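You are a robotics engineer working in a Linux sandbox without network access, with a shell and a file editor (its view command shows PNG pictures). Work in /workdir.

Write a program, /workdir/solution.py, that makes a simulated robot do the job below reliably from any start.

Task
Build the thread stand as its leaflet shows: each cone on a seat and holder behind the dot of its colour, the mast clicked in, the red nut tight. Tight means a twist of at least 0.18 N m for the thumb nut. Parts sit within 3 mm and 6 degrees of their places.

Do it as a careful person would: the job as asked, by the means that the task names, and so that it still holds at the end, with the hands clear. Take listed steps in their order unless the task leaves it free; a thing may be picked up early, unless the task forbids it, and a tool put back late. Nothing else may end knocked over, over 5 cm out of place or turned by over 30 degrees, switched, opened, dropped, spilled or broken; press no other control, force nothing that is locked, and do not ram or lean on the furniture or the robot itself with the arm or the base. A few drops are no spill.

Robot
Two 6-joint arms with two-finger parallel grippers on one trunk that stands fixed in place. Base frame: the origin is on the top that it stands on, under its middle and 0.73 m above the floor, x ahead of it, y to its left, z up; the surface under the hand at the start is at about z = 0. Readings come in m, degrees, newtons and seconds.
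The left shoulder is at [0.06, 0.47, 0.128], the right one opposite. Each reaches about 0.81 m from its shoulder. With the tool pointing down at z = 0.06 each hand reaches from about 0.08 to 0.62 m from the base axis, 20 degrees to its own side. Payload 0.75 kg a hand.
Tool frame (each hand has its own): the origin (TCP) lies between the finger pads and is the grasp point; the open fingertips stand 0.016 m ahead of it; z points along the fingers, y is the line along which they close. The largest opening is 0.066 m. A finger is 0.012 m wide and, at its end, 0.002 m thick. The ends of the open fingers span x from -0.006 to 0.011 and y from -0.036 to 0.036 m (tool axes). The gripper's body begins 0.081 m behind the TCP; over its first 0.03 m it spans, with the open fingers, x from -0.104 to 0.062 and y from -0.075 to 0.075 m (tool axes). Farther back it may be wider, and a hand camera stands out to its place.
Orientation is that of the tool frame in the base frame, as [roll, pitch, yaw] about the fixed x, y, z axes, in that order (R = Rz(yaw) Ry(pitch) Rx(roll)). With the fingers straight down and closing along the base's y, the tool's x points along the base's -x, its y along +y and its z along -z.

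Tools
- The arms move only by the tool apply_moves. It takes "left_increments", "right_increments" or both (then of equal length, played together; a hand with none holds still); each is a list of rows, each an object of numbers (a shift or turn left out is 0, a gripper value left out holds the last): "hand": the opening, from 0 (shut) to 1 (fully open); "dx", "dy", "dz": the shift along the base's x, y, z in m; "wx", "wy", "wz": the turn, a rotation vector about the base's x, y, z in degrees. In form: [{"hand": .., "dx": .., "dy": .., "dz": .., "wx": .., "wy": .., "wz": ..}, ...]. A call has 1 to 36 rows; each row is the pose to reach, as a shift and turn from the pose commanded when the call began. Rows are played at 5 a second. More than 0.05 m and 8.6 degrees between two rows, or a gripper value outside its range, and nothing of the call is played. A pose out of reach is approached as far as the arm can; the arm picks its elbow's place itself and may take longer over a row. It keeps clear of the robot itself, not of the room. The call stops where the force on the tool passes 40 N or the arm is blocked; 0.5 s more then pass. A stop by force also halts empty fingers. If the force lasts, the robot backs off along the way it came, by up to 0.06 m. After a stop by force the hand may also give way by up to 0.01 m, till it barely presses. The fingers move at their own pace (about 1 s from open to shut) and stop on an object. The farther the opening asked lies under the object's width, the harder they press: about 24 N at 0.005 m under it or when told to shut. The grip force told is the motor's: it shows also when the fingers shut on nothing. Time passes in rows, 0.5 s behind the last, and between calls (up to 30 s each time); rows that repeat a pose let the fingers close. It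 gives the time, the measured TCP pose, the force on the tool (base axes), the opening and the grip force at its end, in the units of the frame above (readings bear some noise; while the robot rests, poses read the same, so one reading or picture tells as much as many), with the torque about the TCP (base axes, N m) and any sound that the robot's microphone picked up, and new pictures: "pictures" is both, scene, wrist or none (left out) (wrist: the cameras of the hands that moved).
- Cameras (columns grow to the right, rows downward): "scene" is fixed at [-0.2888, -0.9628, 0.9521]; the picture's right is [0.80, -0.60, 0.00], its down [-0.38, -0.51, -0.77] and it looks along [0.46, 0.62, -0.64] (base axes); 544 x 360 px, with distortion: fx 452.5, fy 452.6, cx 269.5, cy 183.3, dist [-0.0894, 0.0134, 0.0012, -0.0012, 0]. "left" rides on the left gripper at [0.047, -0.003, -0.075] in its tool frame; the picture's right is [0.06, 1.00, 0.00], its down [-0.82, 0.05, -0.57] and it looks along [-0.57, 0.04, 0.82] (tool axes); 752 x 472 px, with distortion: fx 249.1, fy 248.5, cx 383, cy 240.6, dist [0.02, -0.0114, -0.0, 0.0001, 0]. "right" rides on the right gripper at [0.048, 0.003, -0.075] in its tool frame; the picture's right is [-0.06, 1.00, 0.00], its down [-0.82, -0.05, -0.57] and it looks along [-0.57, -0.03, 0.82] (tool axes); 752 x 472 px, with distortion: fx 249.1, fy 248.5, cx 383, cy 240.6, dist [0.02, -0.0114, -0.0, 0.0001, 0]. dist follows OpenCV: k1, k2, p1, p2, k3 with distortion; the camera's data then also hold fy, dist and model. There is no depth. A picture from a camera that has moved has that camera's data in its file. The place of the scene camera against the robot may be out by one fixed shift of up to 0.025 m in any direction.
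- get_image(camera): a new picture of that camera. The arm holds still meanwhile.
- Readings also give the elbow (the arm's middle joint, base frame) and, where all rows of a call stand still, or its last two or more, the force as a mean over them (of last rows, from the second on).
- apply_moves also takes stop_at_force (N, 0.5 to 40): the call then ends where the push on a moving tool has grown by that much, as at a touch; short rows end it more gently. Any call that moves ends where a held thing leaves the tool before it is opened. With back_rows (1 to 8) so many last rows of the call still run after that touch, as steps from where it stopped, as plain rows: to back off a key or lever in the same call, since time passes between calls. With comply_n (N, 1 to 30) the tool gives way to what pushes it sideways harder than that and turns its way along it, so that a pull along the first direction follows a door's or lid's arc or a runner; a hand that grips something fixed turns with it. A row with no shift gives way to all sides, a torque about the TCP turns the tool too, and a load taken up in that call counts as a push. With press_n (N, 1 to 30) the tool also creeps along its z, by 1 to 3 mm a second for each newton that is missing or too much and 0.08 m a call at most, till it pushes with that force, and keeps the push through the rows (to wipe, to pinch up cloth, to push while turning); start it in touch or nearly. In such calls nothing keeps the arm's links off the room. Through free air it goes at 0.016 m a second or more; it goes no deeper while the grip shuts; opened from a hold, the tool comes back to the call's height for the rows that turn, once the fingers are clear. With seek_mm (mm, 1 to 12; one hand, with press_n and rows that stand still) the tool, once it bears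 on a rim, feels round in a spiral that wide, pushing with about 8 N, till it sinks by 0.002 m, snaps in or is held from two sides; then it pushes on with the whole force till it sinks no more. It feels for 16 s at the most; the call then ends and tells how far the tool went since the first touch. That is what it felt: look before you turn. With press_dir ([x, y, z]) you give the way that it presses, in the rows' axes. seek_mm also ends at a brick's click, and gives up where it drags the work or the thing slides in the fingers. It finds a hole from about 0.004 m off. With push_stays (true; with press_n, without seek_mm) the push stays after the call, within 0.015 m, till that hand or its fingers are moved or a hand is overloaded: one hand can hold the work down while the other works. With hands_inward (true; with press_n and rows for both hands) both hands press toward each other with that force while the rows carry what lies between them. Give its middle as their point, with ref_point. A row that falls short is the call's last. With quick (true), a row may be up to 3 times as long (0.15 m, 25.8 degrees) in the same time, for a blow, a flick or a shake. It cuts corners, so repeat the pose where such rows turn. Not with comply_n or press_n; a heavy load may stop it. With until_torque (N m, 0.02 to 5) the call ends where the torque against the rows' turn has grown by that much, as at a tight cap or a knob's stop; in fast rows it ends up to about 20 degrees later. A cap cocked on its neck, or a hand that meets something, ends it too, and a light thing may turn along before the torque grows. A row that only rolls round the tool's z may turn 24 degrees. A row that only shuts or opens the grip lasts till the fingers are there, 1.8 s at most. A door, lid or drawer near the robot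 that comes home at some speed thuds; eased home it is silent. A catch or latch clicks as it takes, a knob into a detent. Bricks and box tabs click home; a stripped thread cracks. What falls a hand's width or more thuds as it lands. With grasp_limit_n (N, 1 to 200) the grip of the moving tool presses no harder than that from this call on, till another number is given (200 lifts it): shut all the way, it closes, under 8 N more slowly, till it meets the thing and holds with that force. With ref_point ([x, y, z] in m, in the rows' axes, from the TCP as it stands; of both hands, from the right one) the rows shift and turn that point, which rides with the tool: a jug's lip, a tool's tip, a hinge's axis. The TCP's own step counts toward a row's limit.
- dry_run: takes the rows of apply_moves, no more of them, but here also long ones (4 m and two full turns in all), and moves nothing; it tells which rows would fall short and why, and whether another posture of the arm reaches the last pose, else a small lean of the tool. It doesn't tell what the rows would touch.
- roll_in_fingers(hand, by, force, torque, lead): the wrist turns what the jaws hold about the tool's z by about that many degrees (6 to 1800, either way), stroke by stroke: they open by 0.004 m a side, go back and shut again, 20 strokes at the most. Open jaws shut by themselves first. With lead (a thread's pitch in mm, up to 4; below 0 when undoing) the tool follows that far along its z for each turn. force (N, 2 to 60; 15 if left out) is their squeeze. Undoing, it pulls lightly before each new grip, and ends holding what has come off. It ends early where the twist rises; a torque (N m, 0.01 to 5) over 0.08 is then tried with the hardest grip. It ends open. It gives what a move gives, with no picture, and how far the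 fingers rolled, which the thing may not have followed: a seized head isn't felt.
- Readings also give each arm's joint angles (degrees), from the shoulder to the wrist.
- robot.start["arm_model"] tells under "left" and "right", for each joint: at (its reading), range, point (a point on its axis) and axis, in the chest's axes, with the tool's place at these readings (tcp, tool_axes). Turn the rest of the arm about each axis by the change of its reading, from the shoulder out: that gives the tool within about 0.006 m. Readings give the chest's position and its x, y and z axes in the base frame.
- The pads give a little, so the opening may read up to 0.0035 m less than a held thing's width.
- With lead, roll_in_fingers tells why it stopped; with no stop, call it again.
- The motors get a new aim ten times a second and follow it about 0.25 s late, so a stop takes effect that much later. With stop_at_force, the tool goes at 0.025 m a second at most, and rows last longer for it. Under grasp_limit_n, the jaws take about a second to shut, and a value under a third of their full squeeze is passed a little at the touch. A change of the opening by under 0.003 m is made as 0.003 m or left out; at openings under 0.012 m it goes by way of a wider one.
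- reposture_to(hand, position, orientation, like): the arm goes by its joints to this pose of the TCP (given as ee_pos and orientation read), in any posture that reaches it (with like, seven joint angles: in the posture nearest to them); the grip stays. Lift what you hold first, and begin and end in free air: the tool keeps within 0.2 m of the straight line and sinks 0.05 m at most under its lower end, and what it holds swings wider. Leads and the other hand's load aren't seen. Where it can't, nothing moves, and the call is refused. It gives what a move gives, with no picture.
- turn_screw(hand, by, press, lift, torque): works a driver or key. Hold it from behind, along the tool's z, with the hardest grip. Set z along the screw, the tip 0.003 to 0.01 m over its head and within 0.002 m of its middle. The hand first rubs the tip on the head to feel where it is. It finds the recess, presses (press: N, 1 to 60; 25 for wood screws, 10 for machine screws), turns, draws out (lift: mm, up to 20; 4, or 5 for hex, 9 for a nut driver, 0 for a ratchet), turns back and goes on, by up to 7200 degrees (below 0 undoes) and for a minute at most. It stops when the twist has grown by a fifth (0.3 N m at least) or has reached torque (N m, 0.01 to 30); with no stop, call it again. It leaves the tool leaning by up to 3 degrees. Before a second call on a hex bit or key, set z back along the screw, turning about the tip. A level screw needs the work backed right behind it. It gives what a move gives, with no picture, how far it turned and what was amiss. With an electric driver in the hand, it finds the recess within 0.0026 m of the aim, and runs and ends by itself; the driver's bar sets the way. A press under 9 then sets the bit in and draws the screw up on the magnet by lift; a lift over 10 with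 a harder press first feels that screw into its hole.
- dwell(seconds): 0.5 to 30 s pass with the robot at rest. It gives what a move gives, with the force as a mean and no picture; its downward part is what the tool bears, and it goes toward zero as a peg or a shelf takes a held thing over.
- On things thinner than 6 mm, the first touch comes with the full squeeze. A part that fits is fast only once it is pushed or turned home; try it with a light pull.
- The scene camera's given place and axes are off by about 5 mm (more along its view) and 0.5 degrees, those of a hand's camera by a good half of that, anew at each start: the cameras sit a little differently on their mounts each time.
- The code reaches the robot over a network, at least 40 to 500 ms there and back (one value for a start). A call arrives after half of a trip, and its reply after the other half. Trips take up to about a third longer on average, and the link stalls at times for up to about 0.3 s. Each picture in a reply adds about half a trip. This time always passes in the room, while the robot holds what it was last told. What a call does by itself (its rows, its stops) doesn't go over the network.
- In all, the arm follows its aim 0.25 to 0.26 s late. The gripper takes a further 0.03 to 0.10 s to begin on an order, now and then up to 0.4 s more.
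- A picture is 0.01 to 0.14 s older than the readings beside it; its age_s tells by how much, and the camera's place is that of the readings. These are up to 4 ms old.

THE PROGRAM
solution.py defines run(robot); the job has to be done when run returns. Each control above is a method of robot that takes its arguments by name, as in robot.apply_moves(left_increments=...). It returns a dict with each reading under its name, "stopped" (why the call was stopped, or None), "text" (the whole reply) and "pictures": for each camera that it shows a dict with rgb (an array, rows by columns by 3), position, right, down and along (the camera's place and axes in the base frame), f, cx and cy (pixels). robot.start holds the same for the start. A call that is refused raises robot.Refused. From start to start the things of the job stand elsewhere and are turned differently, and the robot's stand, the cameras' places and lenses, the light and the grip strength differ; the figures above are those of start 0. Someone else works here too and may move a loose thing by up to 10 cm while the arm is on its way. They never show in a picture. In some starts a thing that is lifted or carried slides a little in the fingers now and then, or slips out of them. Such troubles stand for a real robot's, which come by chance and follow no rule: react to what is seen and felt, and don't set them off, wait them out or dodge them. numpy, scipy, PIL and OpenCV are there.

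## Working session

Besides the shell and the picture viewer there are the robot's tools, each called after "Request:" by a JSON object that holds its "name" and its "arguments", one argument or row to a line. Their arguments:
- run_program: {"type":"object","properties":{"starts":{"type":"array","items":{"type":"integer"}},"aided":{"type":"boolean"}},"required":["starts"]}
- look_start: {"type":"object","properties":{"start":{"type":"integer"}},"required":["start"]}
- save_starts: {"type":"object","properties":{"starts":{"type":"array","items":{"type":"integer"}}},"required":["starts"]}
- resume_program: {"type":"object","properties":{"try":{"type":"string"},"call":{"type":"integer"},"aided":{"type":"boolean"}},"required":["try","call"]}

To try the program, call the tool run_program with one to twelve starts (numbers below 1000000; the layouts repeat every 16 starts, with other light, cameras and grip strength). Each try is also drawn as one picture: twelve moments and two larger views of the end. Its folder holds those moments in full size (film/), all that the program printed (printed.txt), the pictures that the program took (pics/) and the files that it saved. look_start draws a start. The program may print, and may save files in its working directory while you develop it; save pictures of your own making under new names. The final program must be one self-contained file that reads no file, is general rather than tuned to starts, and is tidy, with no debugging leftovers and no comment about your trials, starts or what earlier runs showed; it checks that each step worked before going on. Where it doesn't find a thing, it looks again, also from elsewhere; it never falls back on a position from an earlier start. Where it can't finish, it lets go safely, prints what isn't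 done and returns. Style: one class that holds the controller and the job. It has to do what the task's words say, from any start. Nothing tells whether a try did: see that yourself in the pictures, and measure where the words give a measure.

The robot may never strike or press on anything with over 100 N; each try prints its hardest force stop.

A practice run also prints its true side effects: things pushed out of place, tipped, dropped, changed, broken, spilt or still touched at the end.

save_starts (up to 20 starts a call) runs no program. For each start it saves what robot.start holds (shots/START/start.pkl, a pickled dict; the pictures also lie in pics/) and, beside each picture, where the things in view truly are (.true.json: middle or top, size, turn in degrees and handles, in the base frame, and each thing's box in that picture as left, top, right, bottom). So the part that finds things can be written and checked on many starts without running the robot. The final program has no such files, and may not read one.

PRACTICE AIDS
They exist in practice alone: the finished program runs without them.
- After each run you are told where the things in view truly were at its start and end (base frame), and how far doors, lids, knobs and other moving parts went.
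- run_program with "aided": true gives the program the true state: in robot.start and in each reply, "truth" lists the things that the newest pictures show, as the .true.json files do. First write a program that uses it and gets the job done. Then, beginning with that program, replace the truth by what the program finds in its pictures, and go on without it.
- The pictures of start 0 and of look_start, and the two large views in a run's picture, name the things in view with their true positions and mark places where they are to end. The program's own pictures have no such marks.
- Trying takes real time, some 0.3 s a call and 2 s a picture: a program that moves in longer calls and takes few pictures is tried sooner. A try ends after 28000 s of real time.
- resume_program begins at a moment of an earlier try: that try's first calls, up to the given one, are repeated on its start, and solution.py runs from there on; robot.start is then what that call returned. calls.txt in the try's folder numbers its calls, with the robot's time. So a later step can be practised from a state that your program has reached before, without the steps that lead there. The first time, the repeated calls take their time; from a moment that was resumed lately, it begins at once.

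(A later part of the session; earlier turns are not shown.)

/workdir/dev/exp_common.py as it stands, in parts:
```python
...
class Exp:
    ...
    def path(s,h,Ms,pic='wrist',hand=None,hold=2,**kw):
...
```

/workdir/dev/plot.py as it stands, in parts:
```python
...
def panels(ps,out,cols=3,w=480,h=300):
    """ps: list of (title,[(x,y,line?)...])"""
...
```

View /workdir/start0/pics/000_scene.png

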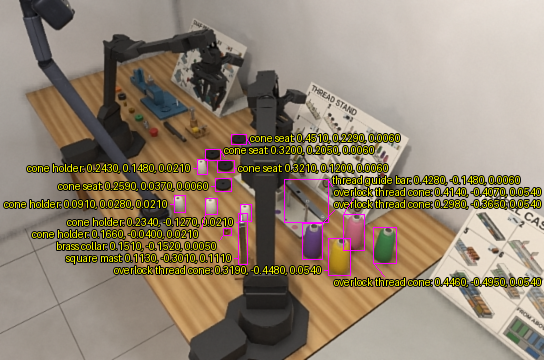

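View /workdir/start0/pics/000_right.png

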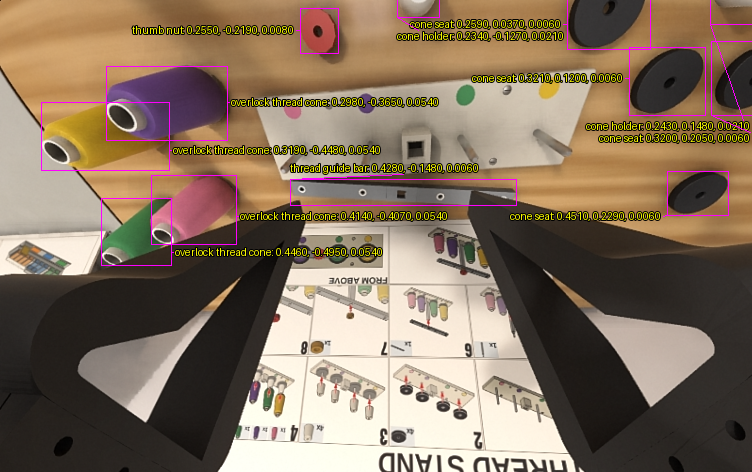

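```bash
mkdir -p /workdir/src && cd /workdir && cat > src/geo.py <<'EOF'
# ---------------------------------------------------------------- geometry

def turn(axis, angle):
    """4x4 rotation(s) about the axis 0, 1 or 2."""
    angle = np.asarray(angle, float)
    m = np.zeros(angle.shape + (4, 4))
    i, j = (axis + 1) % 3, (axis + 2) % 3
    m[..., axis, axis] = m[..., 3, 3] = 1
    m[..., i, i] = m[..., j, j] = np.cos(angle)
    m[..., j, i] = np.sin(angle)
    m[..., i, j] = -m[..., j, i]
    return m


def shift(x=0.0, y=0.0, z=0.0):
    """4x4 translation(s)."""
    offset = np.stack(np.broadcast_arrays(x, y, z), -1)
    m = np.tile(np.eye(4), offset.shape[:-1] + (1, 1))
    m[..., :3, 3] = offset
    return m


def inverse(m):
    return np.linalg.inv(m)


def apply(m, points):
    return points @ np.swapaxes(m[..., :3, :3], -1, -2) + (m[..., None, :3, 3] if m.ndim > 2 else m[:3, 3])


def from_twist(twist):
    m = shift(*twist[:3])
    m[:3, :3] = Rotation.from_rotvec(twist[3:]).as_matrix()
    return m


def to_twist(m):
    return np.r_[m[:3, 3], Rotation.from_matrix(m[:3, :3]).as_rotvec()]


def difference(a, b):
    """Shift and rotation vector, in the outer axes, that lead from pose b to pose a."""
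    return np.r_[a[:3, 3] - b[:3, 3], Rotation.from_matrix(a[:3, :3] @ b[:3, :3].T).as_rotvec()]


def moved(m, step):
    """The pose m shifted and turned about its own origin by a step in the outer axes."""
    return shift(*m[:3, 3]) @ from_twist(step) @ shift(*-m[:3, 3]) @ m


def pointing(yaw, lean):
    """Tool orientation: fingers down, then swung by lean toward the heading yaw."""
    return turn(2, yaw) @ turn(1, np.pi - np.asarray(lean))


# ---------------------------------------------------------------- arm kinematics

def link_frames(side, q):
    """Frames of the six joints and of the tool, shape (..., 7, 4, 4)."""
    frame, frames = shift(*SHOULDER[side]), []
    for j, (axis, length) in enumerate(zip(JOINT_AXES, (0, 0, UPPER_ARM, FOREARM, 0, 0))):
        frame = frame @ shift(length) @ turn(axis, q[..., j])
        frames.append(frame)
    frames.append(frame @ shift(HAND_LENGTH) @ turn(1, np.pi / 2))
    return np.stack(frames, -3)


def forward(side, q):
    return link_frames(side, q)[..., 6, :, :]


def joints_for(side, tool):
    """Elbow-up joint angles for the tool pose(s); NaN where out of reach."""
    wrist = tool[..., :3, 3] - HAND_LENGTH * tool[..., :3, 2] - SHOULDER[side]
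    cosine = ((wrist ** 2).sum(-1) - UPPER_ARM ** 2 - FOREARM ** 2) / (2 * UPPER_ARM * FOREARM)
    elbow = np.arccos(np.where(np.abs(cosine) < 1, cosine, np.nan))
    waist = np.arctan2(wrist[..., 1], wrist[..., 0])
    shoulder = (-np.arctan2(wrist[..., 2], np.hypot(wrist[..., 0], wrist[..., 1]))
                - np.arctan2(FOREARM * np.sin(elbow), UPPER_ARM + FOREARM * cosine))
    w = turn(1, -shoulder - elbow) @ turn(2, -waist) @ tool @ turn(1, -np.pi / 2)
    return np.stack([waist, shoulder, elbow, np.arctan2(w[..., 1, 0], -w[..., 2, 0]),
                     np.arccos(np.clip(w[..., 0, 0], -1, 1)), np.arctan2(w[..., 0, 1], w[..., 0, 2])], -1)


def gravity_load(q):
    """Rough torque (N m) that the arm's own weight puts on each joint."""
    frames = link_frames("left", q)
    load = np.zeros(q.shape)
    for link, place, weight in LINK_WEIGHTS:
        point = frames[..., link, :3, :] @ np.r_[place, 1]
        for j in range(1, min(link, 4) + 1):
            lever, axis = point - frames[..., j, :3, 3], frames[..., j, :3, JOINT_AXES[j]]
            load[..., j] += weight * (axis[..., 1] * lever[..., 0] - axis[..., 0] * lever[..., 1])
    return load
EOF
cat > /tmp/head.py <<'EOF'
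import numpy as np, pickle, time
from scipy.spatial.transform import Rotation
MM=1e-3; DEG=np.pi/180
SHOULDER = {"left": np.array([0.06, 0.47, 0.128]), "right": np.array([0.06, -0.47, 0.128])}
UPPER_ARM, FOREARM, HAND_LENGTH = 0.30584, 0.30, 0.1997
JOINT_AXES = (2, 1, 1, 0, 1, 0)
LINK_WEIGHTS = ((1, (0.15, 0, 0), 7.8), (2, (0.15, 0, 0), 7.8), (6, (0, 0, -0.12), 6.9))
EOF
cat > /tmp/t.py <<'EOF'
exec(open('/tmp/head.py').read()+open('/workdir/src/geo.py').read())
np.set_printoptions(precision=3,suppress=True,linewidth=170)
def pose(r,h):
    m=shift(*r[h+'_ee_pos']); m[:3,:3]=Rotation.from_euler('xyz',r[h+'_orientation'],degrees=True).as_matrix(); return m
for run,h in (('004_start1','right'),('004_start1','left'),('003_start10','right'),('005_start10','right')):
    log=pickle.load(open(f'/workdir/runs/{run}/log.pkl','rb'))
    L=[l for l in log if l[0]==h]
    qc=joints_for(h,np.array([l[1] for l in L])); qr=joints_for(h,np.array([pose(l[2],h) for l in L]))
    G=gravity_load(qr); d=np.diff(qr,axis=0); e=(qc-qr)[1:]/DEG; G=G[1:]
    print(run,h,len(L))
    for j in range(6):
        k=(np.abs(d[:,j])>1.5*DEG)&np.isfinite(e[:,j])
        s=np.sign(d[k,j]); A=np.c_[np.ones(k.sum()),s,G[k,j],s*(np.abs(G[k,j])-np.abs(G[k,j]).mean())]
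        x=np.linalg.lstsq(A,e[k,j],rcond=None)[0]; print('  ',j,k.sum(),x,'res',np.median(np.abs(e[k,j]-A@x)).round(3),'G',G[k,j].min().round(2),G[k,j].max().round(2))
print(log[3][2]['text'])
EOF
python3 /tmp/t.py
```

```text
004_start1 right 226
   0 30 [0.333 0.053 0.    0.   ] res 0.248 G 0.0 0.0
   1 32 [-2.349  0.851  0.321  0.352] res 0.193 G 3.32 7.77
   2 33 [-0.575  0.767  0.07   0.343] res 0.791 G 3.09 3.38
   3 30 [-0.619  0.097  0.706 -2.471] res 0.392 G -0.17 0.22
   4 33 [-0.336  0.116 -6.489 -4.685] res 0.738 G -0.11 0.17
   5 33 [0.358 0.012 0.    0.   ] res 0.26 G 0.0 0.0
004_start1 left 226
   0 25 [0.004 0.091 0.    0.   ] res 0.145 G 0.0 0.0
   1 31 [-0.179  1.12  -0.039  0.079] res 0.097 G 4.72 8.06
   2 29 [-0.124  0.483 -0.261  2.084] res 0.253 G 3.09 3.42
   3 26 [0.191 0.179 2.809 1.711] res 0.321 G -0.24 0.09
   4 32 [ 0.672  0.064 -0.905  0.459] res 0.302 G -0.05 0.25
   5 32 [-0.084  0.131  0.     0.   ] res 0.143 G 0.0 0.0Traceback (most recent call last):
  File "/tmp/t.py", line 8, in <module>
    qc=joints_for(h,np.array([l[1] for l in L])); qr=joints_for(h,np.array([pose(l[2],h) for l in L]))
                    ~~~~~~~~^^^^^^^^^^^^^^^^^^^
ValueError: setting an array element with a sequence. The requested array has an inhomogeneous shape after 3 dimensions. The detected shape was (18, 2, 3) + inhomogeneous part.
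```

```bash
cd /workdir && cat > /tmp/e1.py <<'EOF'
def pose(r,h):
    m=shift(*r[h+'_ee_pos']); m[:3,:3]=Rotation.from_euler('xyz',r[h+'_orientation'],degrees=True).as_matrix(); return m
class E:
    def __init__(s,robot):
        s.r=robot; s.log=[]; s.cmd={h:pose(robot.start,h) for h in SHOULDER}
    def play(s,h,qs,tag,**kw):
        C=s.cmd[h]; rows=[]; Ms=forward(h,np.array(qs))
        for M in Ms:
            d=difference(M,C); d[3:]/=DEG; rows.append(dict(zip(('dx','dy','dz','wx','wy','wz'),map(float,d))))
        r=s.r.apply_moves(**{h+'_increments':rows},**kw); s.cmd[h]=Ms[-1]; s.log.append((tag,h,np.array(qs),r))
        if r['stopped']: print(tag,r['stopped'])
    def go(s,h,q,tag):
        q0=joints_for(h,s.cmd[h]); d=difference(forward(h,q),s.cmd[h]); n=int(max(np.linalg.norm(d[:3])/.022,np.linalg.norm(d[3:])/(5*DEG)))+1
        s.play(h,[q0+(q-q0)*k/n for k in list(range(1,n+1))+[n,n]],tag)
def run(robot):
    e=E(robot); rs=np.random.RandomState(0); t0=time.time()
    e.go('left',joints_for('left',shift(.3,.4,.3)@pointing(0,0)),'p'); h='right'
    e.go(h,joints_for(h,shift(.35,-.2,.3)@pointing(.5,.3)),'p')
    for k in range(36):
        while 1:
            q=joints_for(h,shift(rs.uniform(.36,.42),rs.uniform(-.25,0),rs.uniform(.12,.27))@pointing(rs.uniform(0,70)*DEG,rs.uniform(10,35)*DEG))
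            if np.isfinite(q).all() and q[2]>.5: break
        e.go(h,q,'A')
    for p in ((.41,-.03,.12),(.4,-.2,.22)):
      for wig in (0,1,2):
        q=joints_for(h,shift(*p)@pointing(.8,.45)); e.go(h,q-[.03,.06,.03,.03,.03,.03],'p'); e.go(h,q,'p')
        for k in range(14):
            q=q+np.array([.04,0.0,.06,0,0,0])*DEG*(1 if k<7 else 0)+np.array([0,0.05,0,0.1,0.1,0.1])*DEG*(k>=7)
            w=np.array([0,0,0,0,0,1.])*DEG
            e.play(h,[[q,q,q],[q-w,q,q],[q-w,q+w,q-w,q,q]][wig],'B%d'%wig)
    print(time.time()-t0,len(e.log)); pickle.dump(e.log,open('log.pkl','wb'))
EOF
cat /tmp/head.py src/geo.py /tmp/e1.py > solution.py
```

```text
(no output)
```

Request:
{"name": "run_program", "arguments": {
  "starts": [26,42]
}}

```text
start 26: the program ran to its end; ended at 238 s after 134 calls; force stops 0; side effects: none; picture: runs/006_start26/film.png
truly, at the start (base frame, m): cone seat middle [0.355, 0.149, 0.006], turned -91.0 degrees; cone holder middle [0.168, 0.082, 0.021], turned -122.0 degrees; overlock thread cone middle [0.361, -0.432, 0.054], turned -82.0 degrees; cone seat middle [0.314, 0.223, 0.006], turned -92.0 degrees; cone holder middle [0.265, 0.14, 0.021], turned -94.0 degrees; overlock thread cone middle [0.526, -0.439, 0.054], turned -128.0 degrees; cone seat middle [0.44, 0.159, 0.006], turned -95.0 degrees; cone holder middle [0.175, -0.01, 0.021], turned -100.0 degrees; overlock thread cone middle [0.368, -0.348, 0.054], turned -80.0 degrees; cone seat middle [0.469, 0.259, 0.006], turned -84.0 degrees; cone holder middle [0.243, -0.081, 0.021], turned -111.0 degrees; overlock thread cone middle [0.447, -0.321, 0.054], turned -88.0 degrees; thread guide bar middle [0.299, -0.045, 0.006], turned -88.0 degrees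; square mast middle [0.268, -0.333, 0.111], turned -73.0 degrees; thumb nut middle [0.295, -0.251, 0.008], turned 117.0 degrees; thread stand leaflet middle [0.588, -0.084, 0.133], turned -90.0 degrees
truly, at the end (base frame, m): cone seat middle [0.355, 0.149, 0.006], turned -91.0 degrees; cone holder middle [0.168, 0.082, 0.021], turned -122.0 degrees; overlock thread cone middle [0.361, -0.432, 0.054], turned -82.0 degrees; cone seat middle [0.314, 0.223, 0.006], turned -92.0 degrees; cone holder middle [0.265, 0.14, 0.021], turned -94.0 degrees; overlock thread cone middle [0.526, -0.439, 0.054], turned -128.0 degrees; cone seat middle [0.44, 0.159, 0.006], turned -95.0 degrees; cone holder middle [0.175, -0.01, 0.021], turned -100.0 degrees; overlock thread cone middle [0.368, -0.348, 0.054], turned -80.0 degrees; cone seat middle [0.469, 0.259, 0.006], turned -84.0 degrees; cone holder middle [0.243, -0.081, 0.021], turned -111.0 degrees; overlock thread cone middle [0.447, -0.321, 0.054], turned -88.0 degrees; thread guide bar middle [0.299, -0.045, 0.006], turned -88.0 degrees; square mast middle [0.268, -0.333, 0.111], turned -73.0 degrees; thumb nut middle [0.295, -0.251, 0.008], turned 117.0 degrees; thread stand leaflet middle [0.588, -0.084, 0.133], turned -90.0 degrees
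122.37257838249207 134

start 42: the program ran to its end; ended at 222 s after 134 calls; force stops 0; side effects: none; picture: runs/006_start42/film.png
truly, at the start (base frame, m): cone seat middle [0.355, 0.149, 0.006], turned -91.0 degrees; cone holder middle [0.168, 0.082, 0.021], turned -122.0 degrees; overlock thread cone middle [0.362, -0.432, 0.054], turned -82.0 degrees; cone seat middle [0.314, 0.223, 0.006], turned -92.0 degrees; cone holder middle [0.265, 0.14, 0.021], turned -94.0 degrees; overlock thread cone middle [0.526, -0.439, 0.054], turned -128.0 degrees; cone seat middle [0.44, 0.159, 0.006], turned -95.0 degrees; cone holder middle [0.175, -0.01, 0.021], turned -100.0 degrees; overlock thread cone middle [0.369, -0.348, 0.054], turned -80.0 degrees; cone seat middle [0.469, 0.26, 0.006], turned -84.0 degrees; cone holder middle [0.243, -0.081, 0.021], turned -111.0 degrees; overlock thread cone middle [0.447, -0.32, 0.054], turned -88.0 degrees; thread guide bar middle [0.299, -0.045, 0.006], turned -88.0 degrees; brass collar middle [0.076, -0.139, 0.005], turned -39.0 degrees; square mast middle [0.268, -0.333, 0.111], turned -73.0 degrees; thumb nut middle [0.295, -0.251, 0.008], turned 117.0 degrees
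truly, at the end (base frame, m): cone seat middle [0.355, 0.149, 0.006], turned -91.0 degrees; cone holder middle [0.168, 0.082, 0.021], turned -122.0 degrees; overlock thread cone middle [0.362, -0.432, 0.054], turned -82.0 degrees; cone seat middle [0.314, 0.223, 0.006], turned -92.0 degrees; cone holder middle [0.265, 0.14, 0.021], turned -94.0 degrees; overlock thread cone middle [0.526, -0.439, 0.054], turned -128.0 degrees; cone seat middle [0.44, 0.159, 0.006], turned -95.0 degrees; cone holder middle [0.175, -0.01, 0.021], turned -100.0 degrees; overlock thread cone middle [0.369, -0.348, 0.054], turned -80.0 degrees; cone seat middle [0.469, 0.26, 0.006], turned -84.0 degrees; cone holder middle [0.243, -0.081, 0.021], turned -111.0 degrees; overlock thread cone middle [0.447, -0.32, 0.054], turned -88.0 degrees; thread guide bar middle [0.299, -0.045, 0.006], turned -88.0 degrees; brass collar middle [0.076, -0.139, 0.005], turned -39.0 degrees; square mast middle [0.268, -0.333, 0.111], turned -73.0 degrees; thumb nut middle [0.295, -0.251, 0.008], turned 117.0 degrees
114.32230377197266 134
```

```bash
ls /workdir/runs
```

```text
002_start10
003_start10
004_start1
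005_start10
006_start26
006_start42
```

```bash
cd /workdir && cat > /tmp/t.py <<'EOF'
exec(open('/tmp/head.py').read()+open('/workdir/src/geo.py').read())
from scipy.optimize import least_squares
np.set_printoptions(precision=3,suppress=True,linewidth=170)
def pose(r,h):
    m=shift(*r[h+'_ee_pos']); m[:3,:3]=Rotation.from_euler('xyz',r[h+'_orientation'],degrees=True).as_matrix(); return m
h='right'
for run in ('006_start26','006_start42'):
    log=pickle.load(open(f'/workdir/runs/{run}/log.pkl','rb'))[1:]
    qc=np.array([l[2][-1] for l in log]); qr=joints_for(h,np.array([pose(l[3],h) for l in log])); tag=np.array([l[0] for l in log])
    G=gravity_load(qr); d=np.diff(qr,axis=0,prepend=qr[:1]); e=(qc-qr)/DEG
    print(run)
    for j in range(6):
        k=(np.abs(d[:,j])>1*DEG)&(tag=='A')
        s=np.sign(d[k,j]); A=np.c_[np.ones(k.sum()),s,G[k,j]-G[k,j].mean(),s*(np.abs(G[k,j])-np.abs(G[k,j]).mean())]
        x=np.linalg.lstsq(A,e[k,j],rcond=None)[0]; print('  ',j,k.sum(),x,'res',np.std(e[k,j]-A@x).round(3),'G',G[k,j].min().round(2),G[k,j].max().round(2))
    for i in range(38,38+48): print(tag[i],e[i]-e[38], np.round(1000*(pose(log[i][3],h)-forward(h,qc[i]))[:3,3],1)) if run[-1]=='6' and (i-38)%16<15 else 0
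print(log[3][3]['text']); print({k:v for k,v in log[3][3].items() if k.startswith('right')})
EOF
python3 /tmp/t.py
```

```text
006_start26
   0 35 [ 0.508 -0.006  0.     0.   ] res 0.2 G 0.0 0.0
   1 31 [-0.202  1.113 -0.174  0.097] res 0.407 G 3.27 7.23
   2 34 [-0.041  0.567  2.881 -0.146] res 0.527 G 3.19 3.52
   3 35 [-1.213  0.096  3.233  0.978] res 0.284 G -0.14 0.19
   4 36 [-0.627  0.126 -3.809  1.13 ] res 0.646 G 0.09 0.28
   5 36 [0.992 0.141 0.    0.   ] res 0.415 G 0.0 0.0
p [0. 0. 0. 0. 0. 0.] [ 1.3 -2.   6.6]
B0 [ 0.035 -0.075  0.074 -0.011 -0.039 -0.002] [ 1.7 -2.   6.3]
B0 [-0.06  -0.037 -0.123 -0.072 -0.016  0.086] [ 0.3 -2.   5.4]
B0 [-0.135 -0.064 -0.331  0.044  0.068 -0.013] [-0.4 -2.2  3.9]
B0 [-0.112 -0.091 -0.296  0.04   0.02  -0.029] [-0.2 -2.3  3.8]
B0 [-0.135 -0.084 -0.68   0.057  0.256 -0.113] [-1.  -3.   1.7]
B0 [-0.093 -0.131 -0.594  0.041  0.177 -0.103] [-0.6 -3.1  1.7]
B0 [-0.095 -0.053 -0.759  0.07   0.323 -0.165] [-0.7 -3.3  1.6]
B0 [-0.148 -0.046 -0.838  0.058  0.456 -0.047] [-1.1 -2.9  1.3]
B0 [-0.154 -0.053 -0.775  0.145  0.451  0.056] [-0.8 -2.8  1.7]
B0 [-0.136 -0.007 -0.741 -0.34  -0.024  0.259] [-2.5 -3.2  1.6]
B0 [-0.162  0.018 -0.701 -0.087  0.059 -0.216] [-1.9 -3.1  2.3]
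B0 [-0.172  0.07  -0.744  0.019  0.199 -0.129] [-1.6 -3.   2.7]
B0 [-0.172  0.105 -0.778  0.12   0.349 -0.031] [-1.2 -2.9  3.1]
B0 [-0.151  0.112 -0.675  0.14  -0.007  0.128] [-1.4 -3.6  3.3]
p [ 0.088  0.22  -0.211 -0.177  0.304  0.465] [ 1.6 -2.2  7.8]
B1 [-0.002  0.103 -0.253 -0.185 -0.079  0.337] [ 0.1 -2.7  5.8]
B1 [-0.031  0.03  -0.27  -0.172 -0.13   0.26 ] [-0.3 -2.8  4.9]
B1 [-0.136 -0.01  -0.214 -0.161 -0.187  0.21 ] [-1.  -2.1  4.8]
B1 [-0.094  0.013 -0.272 -0.304 -0.075  0.119] [-0.9 -2.   4.8]
B1 [-0.073 -0.06  -0.179 -0.162 -0.151  0.19 ] [-0.4 -2.3  4.6]
B1 [-0.128 -0.054 -0.205  0.094 -0.094  0.03 ] [-0.2 -2.3  4.6]
B1 [-0.179 -0.039 -0.222 -0.07  -0.116 -0.043] [-1.  -1.8  4.6]
B1 [-0.189 -0.026 -0.271 -0.106 -0.018  0.131] [-1.1 -1.6  4.5]
B1 [-0.188  0.049 -0.363 -0.112  0.064  0.023] [-1.2 -1.7  4.8]
B1 [-0.165  0.016 -0.516 -0.031  0.106 -0.129] [-1.2 -2.4  3.5]
B1 [-0.167  0.055 -0.57  -0.018  0.181 -0.071] [-1.2 -2.4  3.7]
B1 [-0.194  0.083 -0.557  0.043  0.098 -0.157] [-1.4 -2.5  3.9]
B1 [-0.197  0.158 -0.668 -0.03   0.193  0.317] [-1.7 -2.5  4.1]
B1 [-0.196  0.146 -0.585 -0.151  0.004  0.184] [-2.1 -2.5  4.2]
p [-0.188  0.281 -0.389 -0.016  0.217 -0.339] [-0.8 -1.6  7.1]
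B2 [-0.17   0.172 -0.523 -0.229  0.133  0.029] [-1.6 -2.   5. ]
B2 [-0.144  0.128 -0.478 -0.162  0.084  0.06 ] [-1.3 -2.3  4.8]
B2 [-0.102  0.056 -0.392 -0.306  0.042  0.151] [-1.1 -2.1  4.6]
B2 [-0.16   0.043 -0.357 -0.231 -0.031  0.372] [-1.4 -1.9  4.6]
B2 [-0.119  0.032 -0.371 -0.279 -0.037  0.039] [-1.3 -2.2  4.4]
B2 [-0.152  0.011 -0.293 -0.234 -0.244  0.302] [-1.6 -2.3  4.4]
B2 [-0.101 -0.026 -0.55  -0.387 -0.078  0.395] [-1.9 -2.8  2.6]
B2 [-0.157  0.006 -0.591 -0.235 -0.018  0.137] [-2.  -2.7  2.7]
B2 [-0.164  0.062 -0.742 -0.306  0.047  0.149] [-2.5 -2.9  2.4]
B2 [-0.138  0.052 -0.775 -0.211 -0.06   0.176] [-2.4 -3.6  1.9]
B2 [-0.138  0.067 -0.714 -0.33  -0.065  0.321] [-2.5 -3.2  2.5]
B2 [-0.123  0.122 -0.782 -0.258  0.106  0.268] [-2.1 -3.2  2.8]
B2 [-0.14   0.136 -0.804 -0.127  0.064  0.236] [-2.1 -3.5  2.8]
B2 [-0.245  0.167 -0.764 -0.282 -0.026  0.212] [-3.3 -2.7  3.2]
006_start42
   0 35 [0.477 0.005 0.    0.   ] res 0.216 G 0.0 0.0
   1 31 [-0.348  1.134 -0.207  0.185] res 0.345 G 3.25 7.26
   2 34 [-0.142  0.584  0.799  1.705] res 0.484 G 3.19 3.52
   3 35 [-1.106  0.08   3.949  1.141] res 0.286 G -0.14 0.19
   4 36 [-0.486  0.145 -3.694  1.155] res 0.605 G 0.1 0.28
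   5 36 [0.922 0.089 0.    0.   ] res 0.424 G 0.0 0.0
time_s: 11.8
left_ee_pos: [0.3023, 0.4005, 0.3007]
left_orientation: [-179.8, -0.5, -179.8]
left_contact_force: [7.6, -3.2, 2.6]
left_mean force: [6.72, -2.5, 3.03]
left_moment: [0.05, -0.1, 0.05]
left_width: 0.0659
left_grip_force: 0.2
left_joint angles: [15.7, -18.5, 0.0, 95.2, 0.4, 103.7, 15.9]
left_elbow: [0.0229, 0.48, 0.431]
right_ee_pos: [0.4056, -0.1203, 0.207]
right_orientation: [178.7, 11.9, -115.2]
right_contact_force: [-11.4, -11.4, -7.0]
right_mean force: [-13.11, -12.96, -8.21]
right_moment: [0.19, -0.12, 0.02]
right_width: 0.0659
right_grip_force: 0.1
right_joint angles: [43.1, 19.2, 0.0, 68.8, 5.7, 81.6, -22.2]
right_elbow: [0.1729, -0.364, 0.3919]
right joints allow a turn about the tool's z of: [190.0, -150.0]
chest position: [-0.0, 0.0001, 0.1282]
chest axes: [[1.0, 0.0, 0.0], [0.0, 1.0, 0.0], [0.0, 0.0, 1.0]]
{'right_ee_pos': [0.4056, -0.1203, 0.207], 'right_orientation': [178.7, 11.9, -115.2], 'right_contact_force': [-11.4, -11.4, -7.0], 'right_mean force': [-13.11, -12.96, -8.21], 'right_moment': [0.19, -0.12, 0.02], 'right_width': 0.0659, 'right_grip_force': 0.1, 'right_joint angles': [43.1, 19.2, 0.0, 68.8, 5.7, 81.6, -22.2], 'right_elbow': [0.1729, -0.364, 0.3919], "right joints allow a turn about the tool's z of": [190.0, -150.0]}
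```

```bash
cd /workdir && cat > /tmp/t.py <<'EOF'
exec(open('/tmp/head.py').read()+open('/workdir/src/geo.py').read())
import sys; sys.path.insert(0,'dev'); from plot import panels
from scipy.optimize import least_squares
np.set_printoptions(precision=2,suppress=True,linewidth=170)
def pose(r,h):
    m=shift(*r[h+'_ee_pos']); m[:3,:3]=Rotation.from_euler('xyz',r[h+'_orientation'],degrees=True).as_matrix(); return m
h='right'; E=[];D=[]
for run in ('006_start26','006_start42'):
    log=pickle.load(open(f'/workdir/runs/{run}/log.pkl','rb'))[1:]
    qc=np.array([l[2][-1] for l in log]); qr=joints_for(h,np.array([pose(l[3],h) for l in log])); tag=np.array([l[0] for l in log])
    E.append((qc-qr)/DEG); D.append(np.array([difference(pose(l[3],h),forward(h,q)) for l,q in zip(log,qc)])/([MM]*3+[DEG]*3))
n=np.arange(len(qc)); s=np.sign(np.diff(qc,axis=0,prepend=qc[:1])); s[37:]=1; B=np.array([.1,1.1,.45,.13,.13,.13])
panels([(f'j{j} cmd-read-band',[(n,e[:,j]-s[:,j]*B[j],1) for e in E]) for j in range(6)]+[(f'cart {j}',[(n,e[:,j],1) for e in D]) for j in range(6)],'/tmp/a.png',cols=3,w=600,h=260)
EOF
python3 /tmp/t.py
```

```text
(no output)
```

View /tmp/a.png

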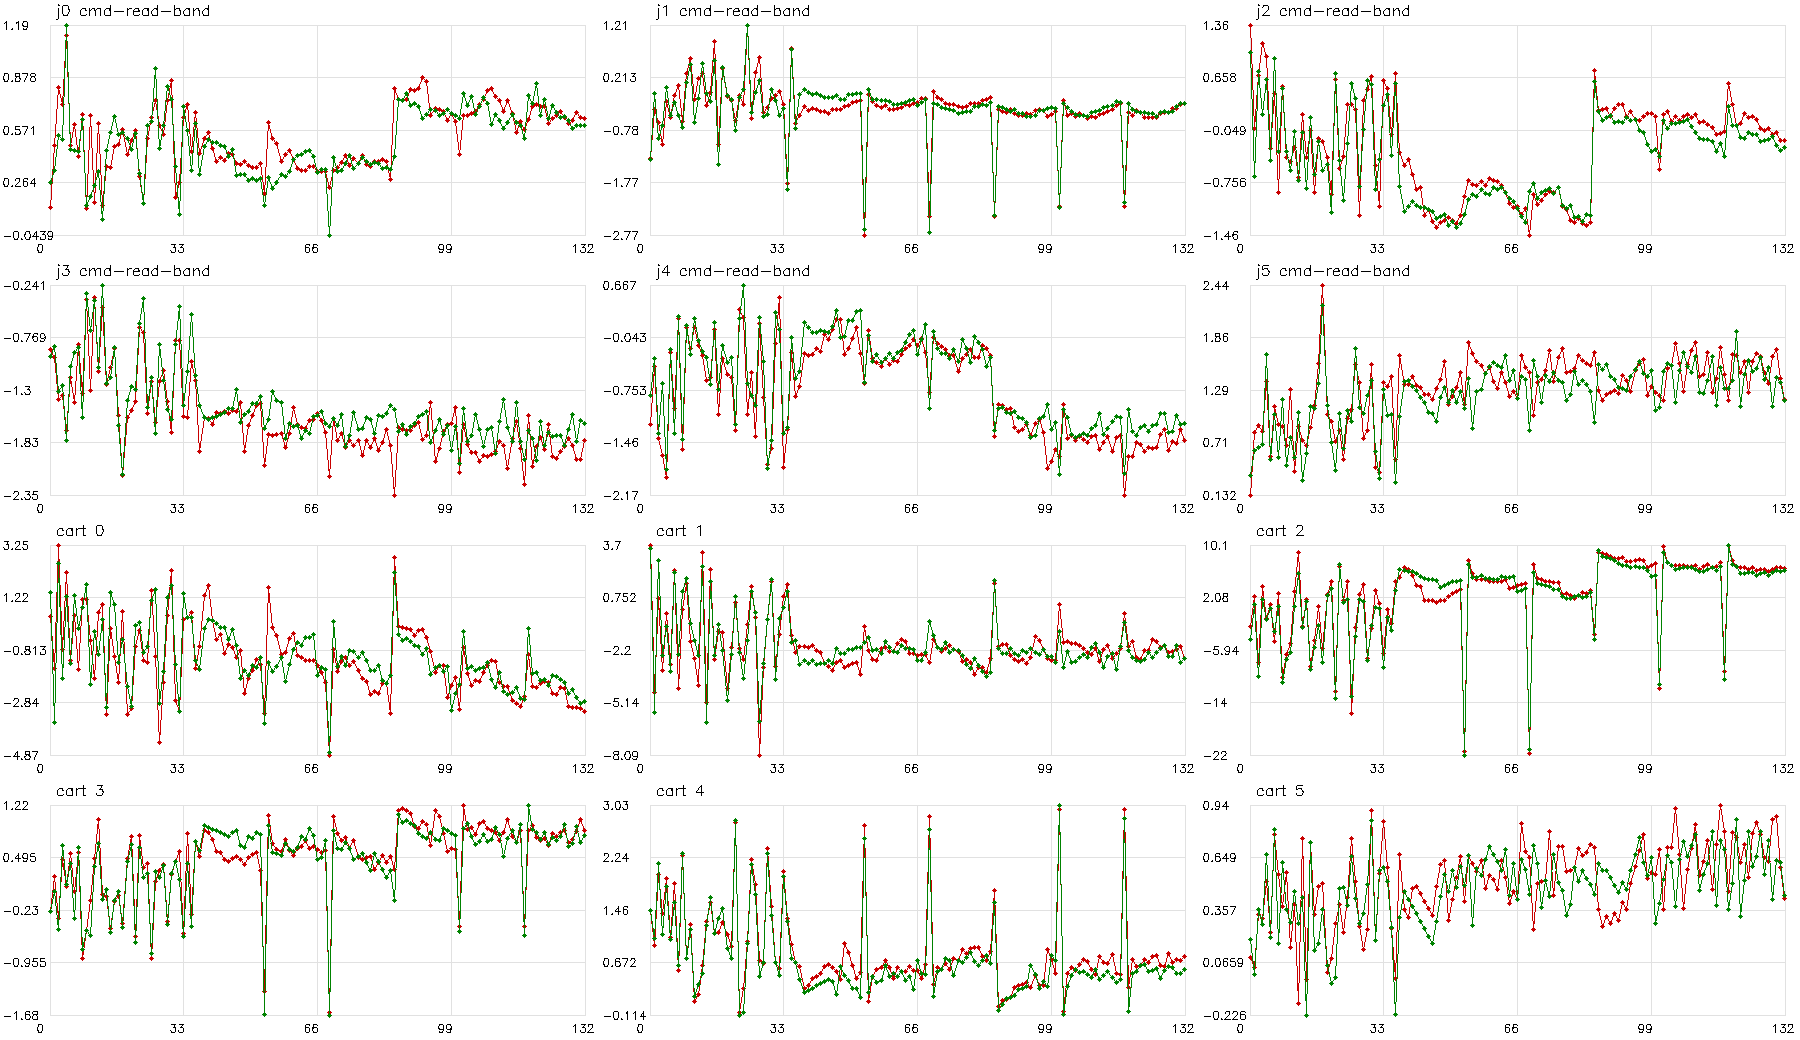

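```bash
cd /workdir && python3 - <<'EOF'
s=open('/tmp/e1.py').read(); s=s[:s.index('def run')]
s+='''
def run(robot):
    e=E(robot); t0=time.time(); h='right'
    e.go('left',joints_for('left',shift(.3,.4,.3)@pointing(0,0)),'p')
    e.go(h,joints_for(h,shift(.35,-.2,.3)@pointing(.5,.3)),'p')
    Q=lambda x=0,y=0,z=0: joints_for(h,shift(.40+x,-.08+y,.12+z)@pointing(.8,.45))
    e.go(h,Q(z=.03),'p'); e.go(h,Q(),'p')
    for k in range(5): e.play(h,[Q()]*3,'zero')
    for k in range(5): e.play(h,[Q(z=-1e-5*(k+1))]*3,'tiny')
    up=[Q(z=.02),Q(z=.04),Q(z=.04)]
    for k in range(6): e.play(h,up+[Q(z=.02),Q()]+[Q()],'fast')
    for k in range(6): e.play(h,up+[Q(z=.02),Q()]+[Q()]*7,'fasthold')
    for k in range(6): e.play(h,up+[Q(z=z*MM) for z in (20,10,6,4,2,1,0,0)],'slow')
    for k in range(6): e.play(h,up+[Q(z=.02),Q()]+[Q()],'sf',stop_at_force=40)
    for k in range(10): e.play(h,[Q(z=-.002*(k+1))]*2,'down2')
    for k in range(10): e.play(h,[Q(x=.001*(k+1),z=-.02)]*2,'x1')
    for k in range(10): e.play(h,[Q(x=.01,y=.0005*(k+1),z=-.02)]*2,'y.5')
    print(time.time()-t0,len(e.log)); pickle.dump(e.log,open('log.pkl','wb'))
'''
open('/tmp/e2.py','w').write(s)
EOF
cat /tmp/head.py src/geo.py /tmp/e2.py > solution.py
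```

```text
(no output)
```

Request:
{"name": "run_program", "arguments": {
  "starts": [26],
  "aided": true
}}

```text
start 26: the program ran to its end; ended at 129 s after 68 calls; force stops 0; side effects: none; picture: runs/007_start26/film.png
truly, at the start (base frame, m): cone seat middle [0.355, 0.149, 0.006], turned -91.0 degrees; cone holder middle [0.168, 0.082, 0.021], turned -122.0 degrees; overlock thread cone middle [0.361, -0.432, 0.054], turned -82.0 degrees; cone seat middle [0.314, 0.223, 0.006], turned -92.0 degrees; cone holder middle [0.265, 0.14, 0.021], turned -94.0 degrees; overlock thread cone middle [0.526, -0.439, 0.054], turned -128.0 degrees; cone seat middle [0.44, 0.159, 0.006], turned -95.0 degrees; cone holder middle [0.175, -0.01, 0.021], turned -100.0 degrees; overlock thread cone middle [0.368, -0.348, 0.054], turned -80.0 degrees; cone seat middle [0.469, 0.259, 0.006], turned -84.0 degrees; cone holder middle [0.243, -0.081, 0.021], turned -111.0 degrees; overlock thread cone middle [0.447, -0.321, 0.054], turned -88.0 degrees; thread guide bar middle [0.299, -0.045, 0.006], turned -88.0 degrees; square mast middle [0.268, -0.333, 0.111], turned -73.0 degrees; thumb nut middle [0.295, -0.251, 0.008], turned 117.0 degrees; thread stand leaflet middle [0.588, -0.084, 0.133], turned -90.0 degrees
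truly, at the end (base frame, m): cone seat middle [0.355, 0.149, 0.006], turned -91.0 degrees; cone holder middle [0.168, 0.082, 0.021], turned -122.0 degrees; overlock thread cone middle [0.361, -0.432, 0.054], turned -82.0 degrees; cone seat middle [0.314, 0.223, 0.006], turned -92.0 degrees; cone holder middle [0.265, 0.14, 0.021], turned -94.0 degrees; overlock thread cone middle [0.526, -0.439, 0.054], turned -128.0 degrees; cone seat middle [0.44, 0.159, 0.006], turned -95.0 degrees; cone holder middle [0.175, -0.01, 0.021], turned -100.0 degrees; overlock thread cone middle [0.368, -0.348, 0.054], turned -80.0 degrees; cone seat middle [0.469, 0.259, 0.006], turned -84.0 degrees; cone holder middle [0.243, -0.081, 0.021], turned -111.0 degrees; overlock thread cone middle [0.447, -0.321, 0.054], turned -88.0 degrees; thread guide bar middle [0.299, -0.045, 0.006], turned -88.0 degrees; square mast middle [0.268, -0.333, 0.111], turned -73.0 degrees; thumb nut middle [0.295, -0.251, 0.008], turned 117.0 degrees; thread stand leaflet middle [0.588, -0.084, 0.133], turned -90.0 degrees
63.43874669075012 68
```

```bash
cd /workdir && cat > /tmp/t.py <<'EOF'
exec(open('/tmp/head.py').read()+open('/workdir/src/geo.py').read())
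np.set_printoptions(precision=2,suppress=True,linewidth=170,floatmode='fixed',sign=' ')
def pose(r,h):
    m=shift(*r[h+'_ee_pos']); m[:3,:3]=Rotation.from_euler('xyz',r[h+'_orientation'],degrees=True).as_matrix(); return m
h='right'
log=pickle.load(open(f'/workdir/runs/007_start26/log.pkl','rb'))[1:]
for l in log[2:]:
    M=pose(l[3],h); print('%-8s'%l[0],(M-forward(h,l[2][-1]))[:3,3]*1000,(l[2][-1]-joints_for(h,M))/DEG,l[3]['time_s'],l[3][h+'_contact_force'])
EOF
python3 /tmp/t.py
```

```text
p        [-0.80 -4.10  9.40] [ 0.76  1.35 -0.22 -1.93 -0.82  1.74] 10.3 [2.3, 2.5, 6.1]
zero     [-1.20 -4.00  8.70] [ 0.72  1.30 -0.25 -1.91 -0.84  1.69] 11.6 [1.8, 1.3, 6.1]
zero     [-1.30 -4.10  8.20] [ 0.72  1.25 -0.24 -1.92 -0.90  1.69] 12.9 [1.5, 1.7, 4.8]
zero     [-1.40 -4.30  7.60] [ 0.72  1.25 -0.37 -1.92 -0.77  1.70] 14.2 [1.5, 0.4, 5.1]
zero     [-1.50 -4.30  7.20] [ 0.72  1.19 -0.33 -1.92 -0.85  1.69] 15.4 [-0.2, -0.1, 5.3]
zero     [-1.60 -4.60  6.80] [ 0.73  1.22 -0.45 -1.93 -0.76  1.71] 16.7 [-0.5, 0.1, 3.6]
tiny     [-1.80 -4.60  6.41] [ 0.71  1.22 -0.53 -1.92 -0.68  1.69] 18.2 [0.4, -0.2, 3.9]
tiny     [-1.80 -4.50  6.22] [ 0.71  1.15 -0.43 -1.92 -0.81  1.68] 19.5 [-0.8, -0.7, 2.8]
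tiny     [-1.90 -4.50  5.93] [ 0.70  1.14 -0.48 -1.92 -0.75  1.67] 20.8 [-1.6, -0.4, 3.3]
tiny     [-2.00 -4.50  5.74] [ 0.69  1.15 -0.52 -1.91 -0.71  1.65] 22.1 [-1.0, -0.9, 2.3]
tiny     [-2.10 -4.50  5.35] [ 0.68  1.13 -0.58 -1.90 -0.64  1.64] 23.4 [-0.8, -1.5, 2.7]
fast     [-1.10 -1.00  8.80] [ 0.50  0.88  0.39 -1.90 -1.07  1.67] 25.3 [3.2, 1.9, 6.6]
fast     [-1.70 -1.10  7.80] [ 0.45  0.86  0.26 -1.88 -1.01  1.61] 27.2 [1.3, 3.9, 6.0]
fast     [-1.70 -1.00  6.90] [ 0.44  0.84  0.07 -1.86 -0.71  1.59] 29.1 [2.1, 3.2, 6.9]
fast     [-1.60 -0.80  6.80] [ 0.43  0.80  0.12 -1.86 -0.71  1.58] 30.9 [2.6, 3.5, 6.3]
fast     [-2.00 -1.40  6.70] [ 0.45  0.88  0.02 -1.87 -0.78  1.60] 32.8 [3.7, 4.3, 5.9]
fast     [-1.50 -0.80  7.60] [ 0.44  0.83  0.23 -1.86 -0.85  1.59] 34.7 [1.1, 2.8, 7.5]
fasthold [-1.90 -1.70  6.30] [ 0.49  0.83  0.03 -1.90 -0.85  1.65] 37.8 [1.8, 3.8, 4.9]
fasthold [-2.30 -2.40  6.10] [ 0.49  0.87 -0.00 -1.86 -1.05  1.54] 40.9 [3.8, 3.6, 4.9]
fasthold [-1.50 -1.80  7.40] [ 0.54  0.86  0.20 -1.94 -1.06  1.72] 44.0 [1.3, 3.4, 5.8]
fasthold [-1.00 -1.00  7.90] [ 0.51  0.82  0.31 -1.91 -0.92  1.68] 47.0 [1.5, 2.7, 6.0]
fasthold [-1.60 -1.80  6.10] [ 0.53  0.80  0.04 -1.93 -0.83  1.71] 50.1 [4.2, 2.9, 5.2]
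fasthold [-1.80 -1.90  5.80] [ 0.52  0.77  0.05 -1.93 -0.91  1.70] 53.2 [2.9, 3.1, 5.7]
slow     [-1.40 -1.20  8.50] [ 0.49  0.93  0.27 -1.89 -0.98  1.65] 56.1 [2.9, 1.9, 5.4]
slow     [-1.70 -1.20  7.60] [ 0.46  0.91  0.11 -1.87 -0.81  1.61] 59.0 [2.7, 3.6, 5.4]
slow     [-1.90 -1.50  7.80] [ 0.46  0.99  0.04 -1.88 -0.81  1.62] 61.9 [2.3, 2.7, 7.0]
slow     [-1.10 -1.50  8.50] [ 0.55  0.93  0.26 -1.93 -0.98  1.73] 64.8 [3.1, 1.8, 6.2]
slow     [-1.00 -1.30  8.90] [ 0.54  0.92  0.36 -1.92 -1.07  1.72] 67.7 [1.5, 2.9, 6.0]
slow     [-1.40 -1.50  7.10] [ 0.52  0.89  0.04 -1.91 -0.72  1.69] 70.5 [1.9, 3.2, 6.3]
sf       [-1.40 -0.20  8.10] [ 0.45  0.77  0.42 -2.01 -0.98  1.69] 74.8 [2.7, 2.0, 7.2]
sf       [-1.80 -1.00  6.80] [ 0.43  0.80  0.14 -1.87 -0.84  1.58] 79.1 [4.0, 3.8, 6.3]
sf       [-2.00 -1.20  7.70] [ 0.43  0.95  0.07 -1.85 -0.81  1.57] 83.4 [3.0, 1.6, 6.1]
sf       [-1.20 -0.90  6.50] [ 0.48  0.80  0.03 -1.88 -0.52  1.63] 87.7 [2.1, 2.9, 6.9]
sf       [-1.90 -1.40  6.90] [ 0.46  0.83  0.16 -1.89 -0.97  1.62] 92.0 [4.0, 3.7, 5.6]
sf       [-1.80 -0.10  8.80] [ 0.36  0.79  0.56 -1.82 -1.24  1.48] 96.3 [2.5, 1.5, 5.8]
down2    [-2.30 -0.40  8.00] [ 0.33  0.90  0.20 -1.81 -0.90  1.46] 97.4 [3.0, 3.9, 6.7]
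down2    [-2.30 -0.20  8.80] [ 0.35  0.98  0.22 -1.96 -0.88  1.60] 98.5 [2.0, 3.1, 6.3]
down2    [-2.60 -1.00  8.00] [ 0.35  1.03  0.01 -1.84 -0.83  1.51] 99.5 [2.3, 2.9, 6.3]
down2    [-3.00 -1.30  6.80] [ 0.34  1.01 -0.16 -1.85 -0.73  1.52] 100.6 [2.4, 2.8, 7.0]
down2    [-2.90 -1.30  7.50] [ 0.35  1.09 -0.18 -1.86 -0.70  1.54] 101.7 [1.6, 2.1, 5.5]
down2    [-2.40 -0.80  7.30] [ 0.40  1.01 -0.13 -2.04 -0.56  1.72] 102.8 [0.9, 3.0, 5.4]
down2    [-2.60 -0.90  7.00] [ 0.39  0.98 -0.12 -2.05 -0.65  1.73] 103.9 [1.4, 2.8, 5.9]
down2    [-2.90 -1.60  7.20] [ 0.37  1.13 -0.30 -1.91 -0.62  1.62] 105.0 [2.9, 3.6, 6.6]
down2    [-2.70 -1.10  8.30] [ 0.37  1.17 -0.16 -2.00 -0.68  1.61] 106.0 [2.1, 3.6, 5.7]
down2    [-2.40 -1.00  8.00] [ 0.39  1.10 -0.13 -2.02 -0.65  1.65] 107.1 [1.9, 3.2, 5.9]
x1       [-3.30 -1.60  5.40] [ 0.34  0.97 -0.37 -1.93 -0.59  1.61] 108.2 [-3.5, -1.9, 3.2]
x1       [-3.00 -2.40  4.30] [ 0.44  0.88 -0.39 -2.00 -0.68  1.76] 109.3 [-7.3, -7.6, 0.2]
x1       [-3.60 -2.50  4.30] [ 0.39  1.00 -0.61 -1.96 -0.48  1.67] 110.4 [-6.2, -6.5, 0.2]
x1       [-3.70 -3.50  4.40] [ 0.47  1.15 -0.83 -2.01 -0.42  1.78] 111.5 [-6.4, -7.0, 0.3]
x1       [-4.30 -3.60  2.90] [ 0.42  1.04 -0.90 -1.99 -0.44  1.71] 112.5 [-10.9, -10.6, -0.8]
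x1       [-4.30 -4.10  3.20] [ 0.42  1.12 -0.97 -1.83 -0.46  1.60] 113.6 [-11.1, -10.9, -3.2]
x1       [-4.00 -3.30  2.60] [ 0.38  0.94 -0.81 -1.81 -0.44  1.54] 114.7 [-10.7, -11.3, -3.1]
x1       [-4.10 -3.60  2.40] [ 0.40  0.98 -0.91 -1.81 -0.38  1.56] 115.8 [-9.8, -8.9, -2.0]
x1       [-3.60 -3.80  2.10] [ 0.46  0.92 -0.89 -1.85 -0.35  1.65] 116.9 [-10.8, -11.2, -3.3]
x1       [-4.10 -3.80  2.30] [ 0.41  1.04 -1.07 -1.81 -0.20  1.57] 118.0 [-11.0, -10.7, -2.8]
y.5      [-4.00 -4.10  2.40] [ 0.45  1.07 -1.10 -1.83 -0.19  1.62] 119.0 [-8.1, -9.3, -1.5]
y.5      [-3.50 -4.10  2.50] [ 0.50  0.98 -0.90 -1.87 -0.40  1.69] 120.1 [-10.8, -11.2, -4.4]
y.5      [-2.90 -4.20  1.60] [ 0.57  0.81 -0.80 -1.92 -0.43  1.78] 121.2 [-10.8, -11.5, -2.6]
y.5      [-2.70 -4.40  1.70] [ 0.60  0.87 -0.90 -1.93 -0.29  1.83] 122.3 [-10.0, -12.1, -2.8]
y.5      [-2.70 -5.00  1.70] [ 0.65  0.95 -1.02 -1.96 -0.24  1.90] 123.4 [-9.3, -11.7, -1.9]
y.5      [-2.90 -5.10  1.90] [ 0.69  1.00 -1.07 -2.13 -0.25  2.05] 124.5 [-6.1, -8.9, -0.9]
y.5      [-2.80 -5.10  2.20] [ 0.70  1.01 -1.02 -2.13 -0.30  2.06] 125.6 [-7.6, -9.8, -1.7]
y.5      [-2.50 -5.50  1.20] [ 0.76  0.96 -1.15 -2.17 -0.12  2.14] 126.7 [-10.1, -12.0, -1.3]
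y.5      [-2.90 -5.40  1.50] [ 0.71  1.02 -1.18 -2.14 -0.15  2.07] 127.7 [-9.7, -12.3, -2.5]
y.5      [-2.40 -5.10  1.90] [ 0.73  0.99 -1.09 -2.15 -0.11  2.10] 128.8 [-9.7, -11.9, -2.4]
```

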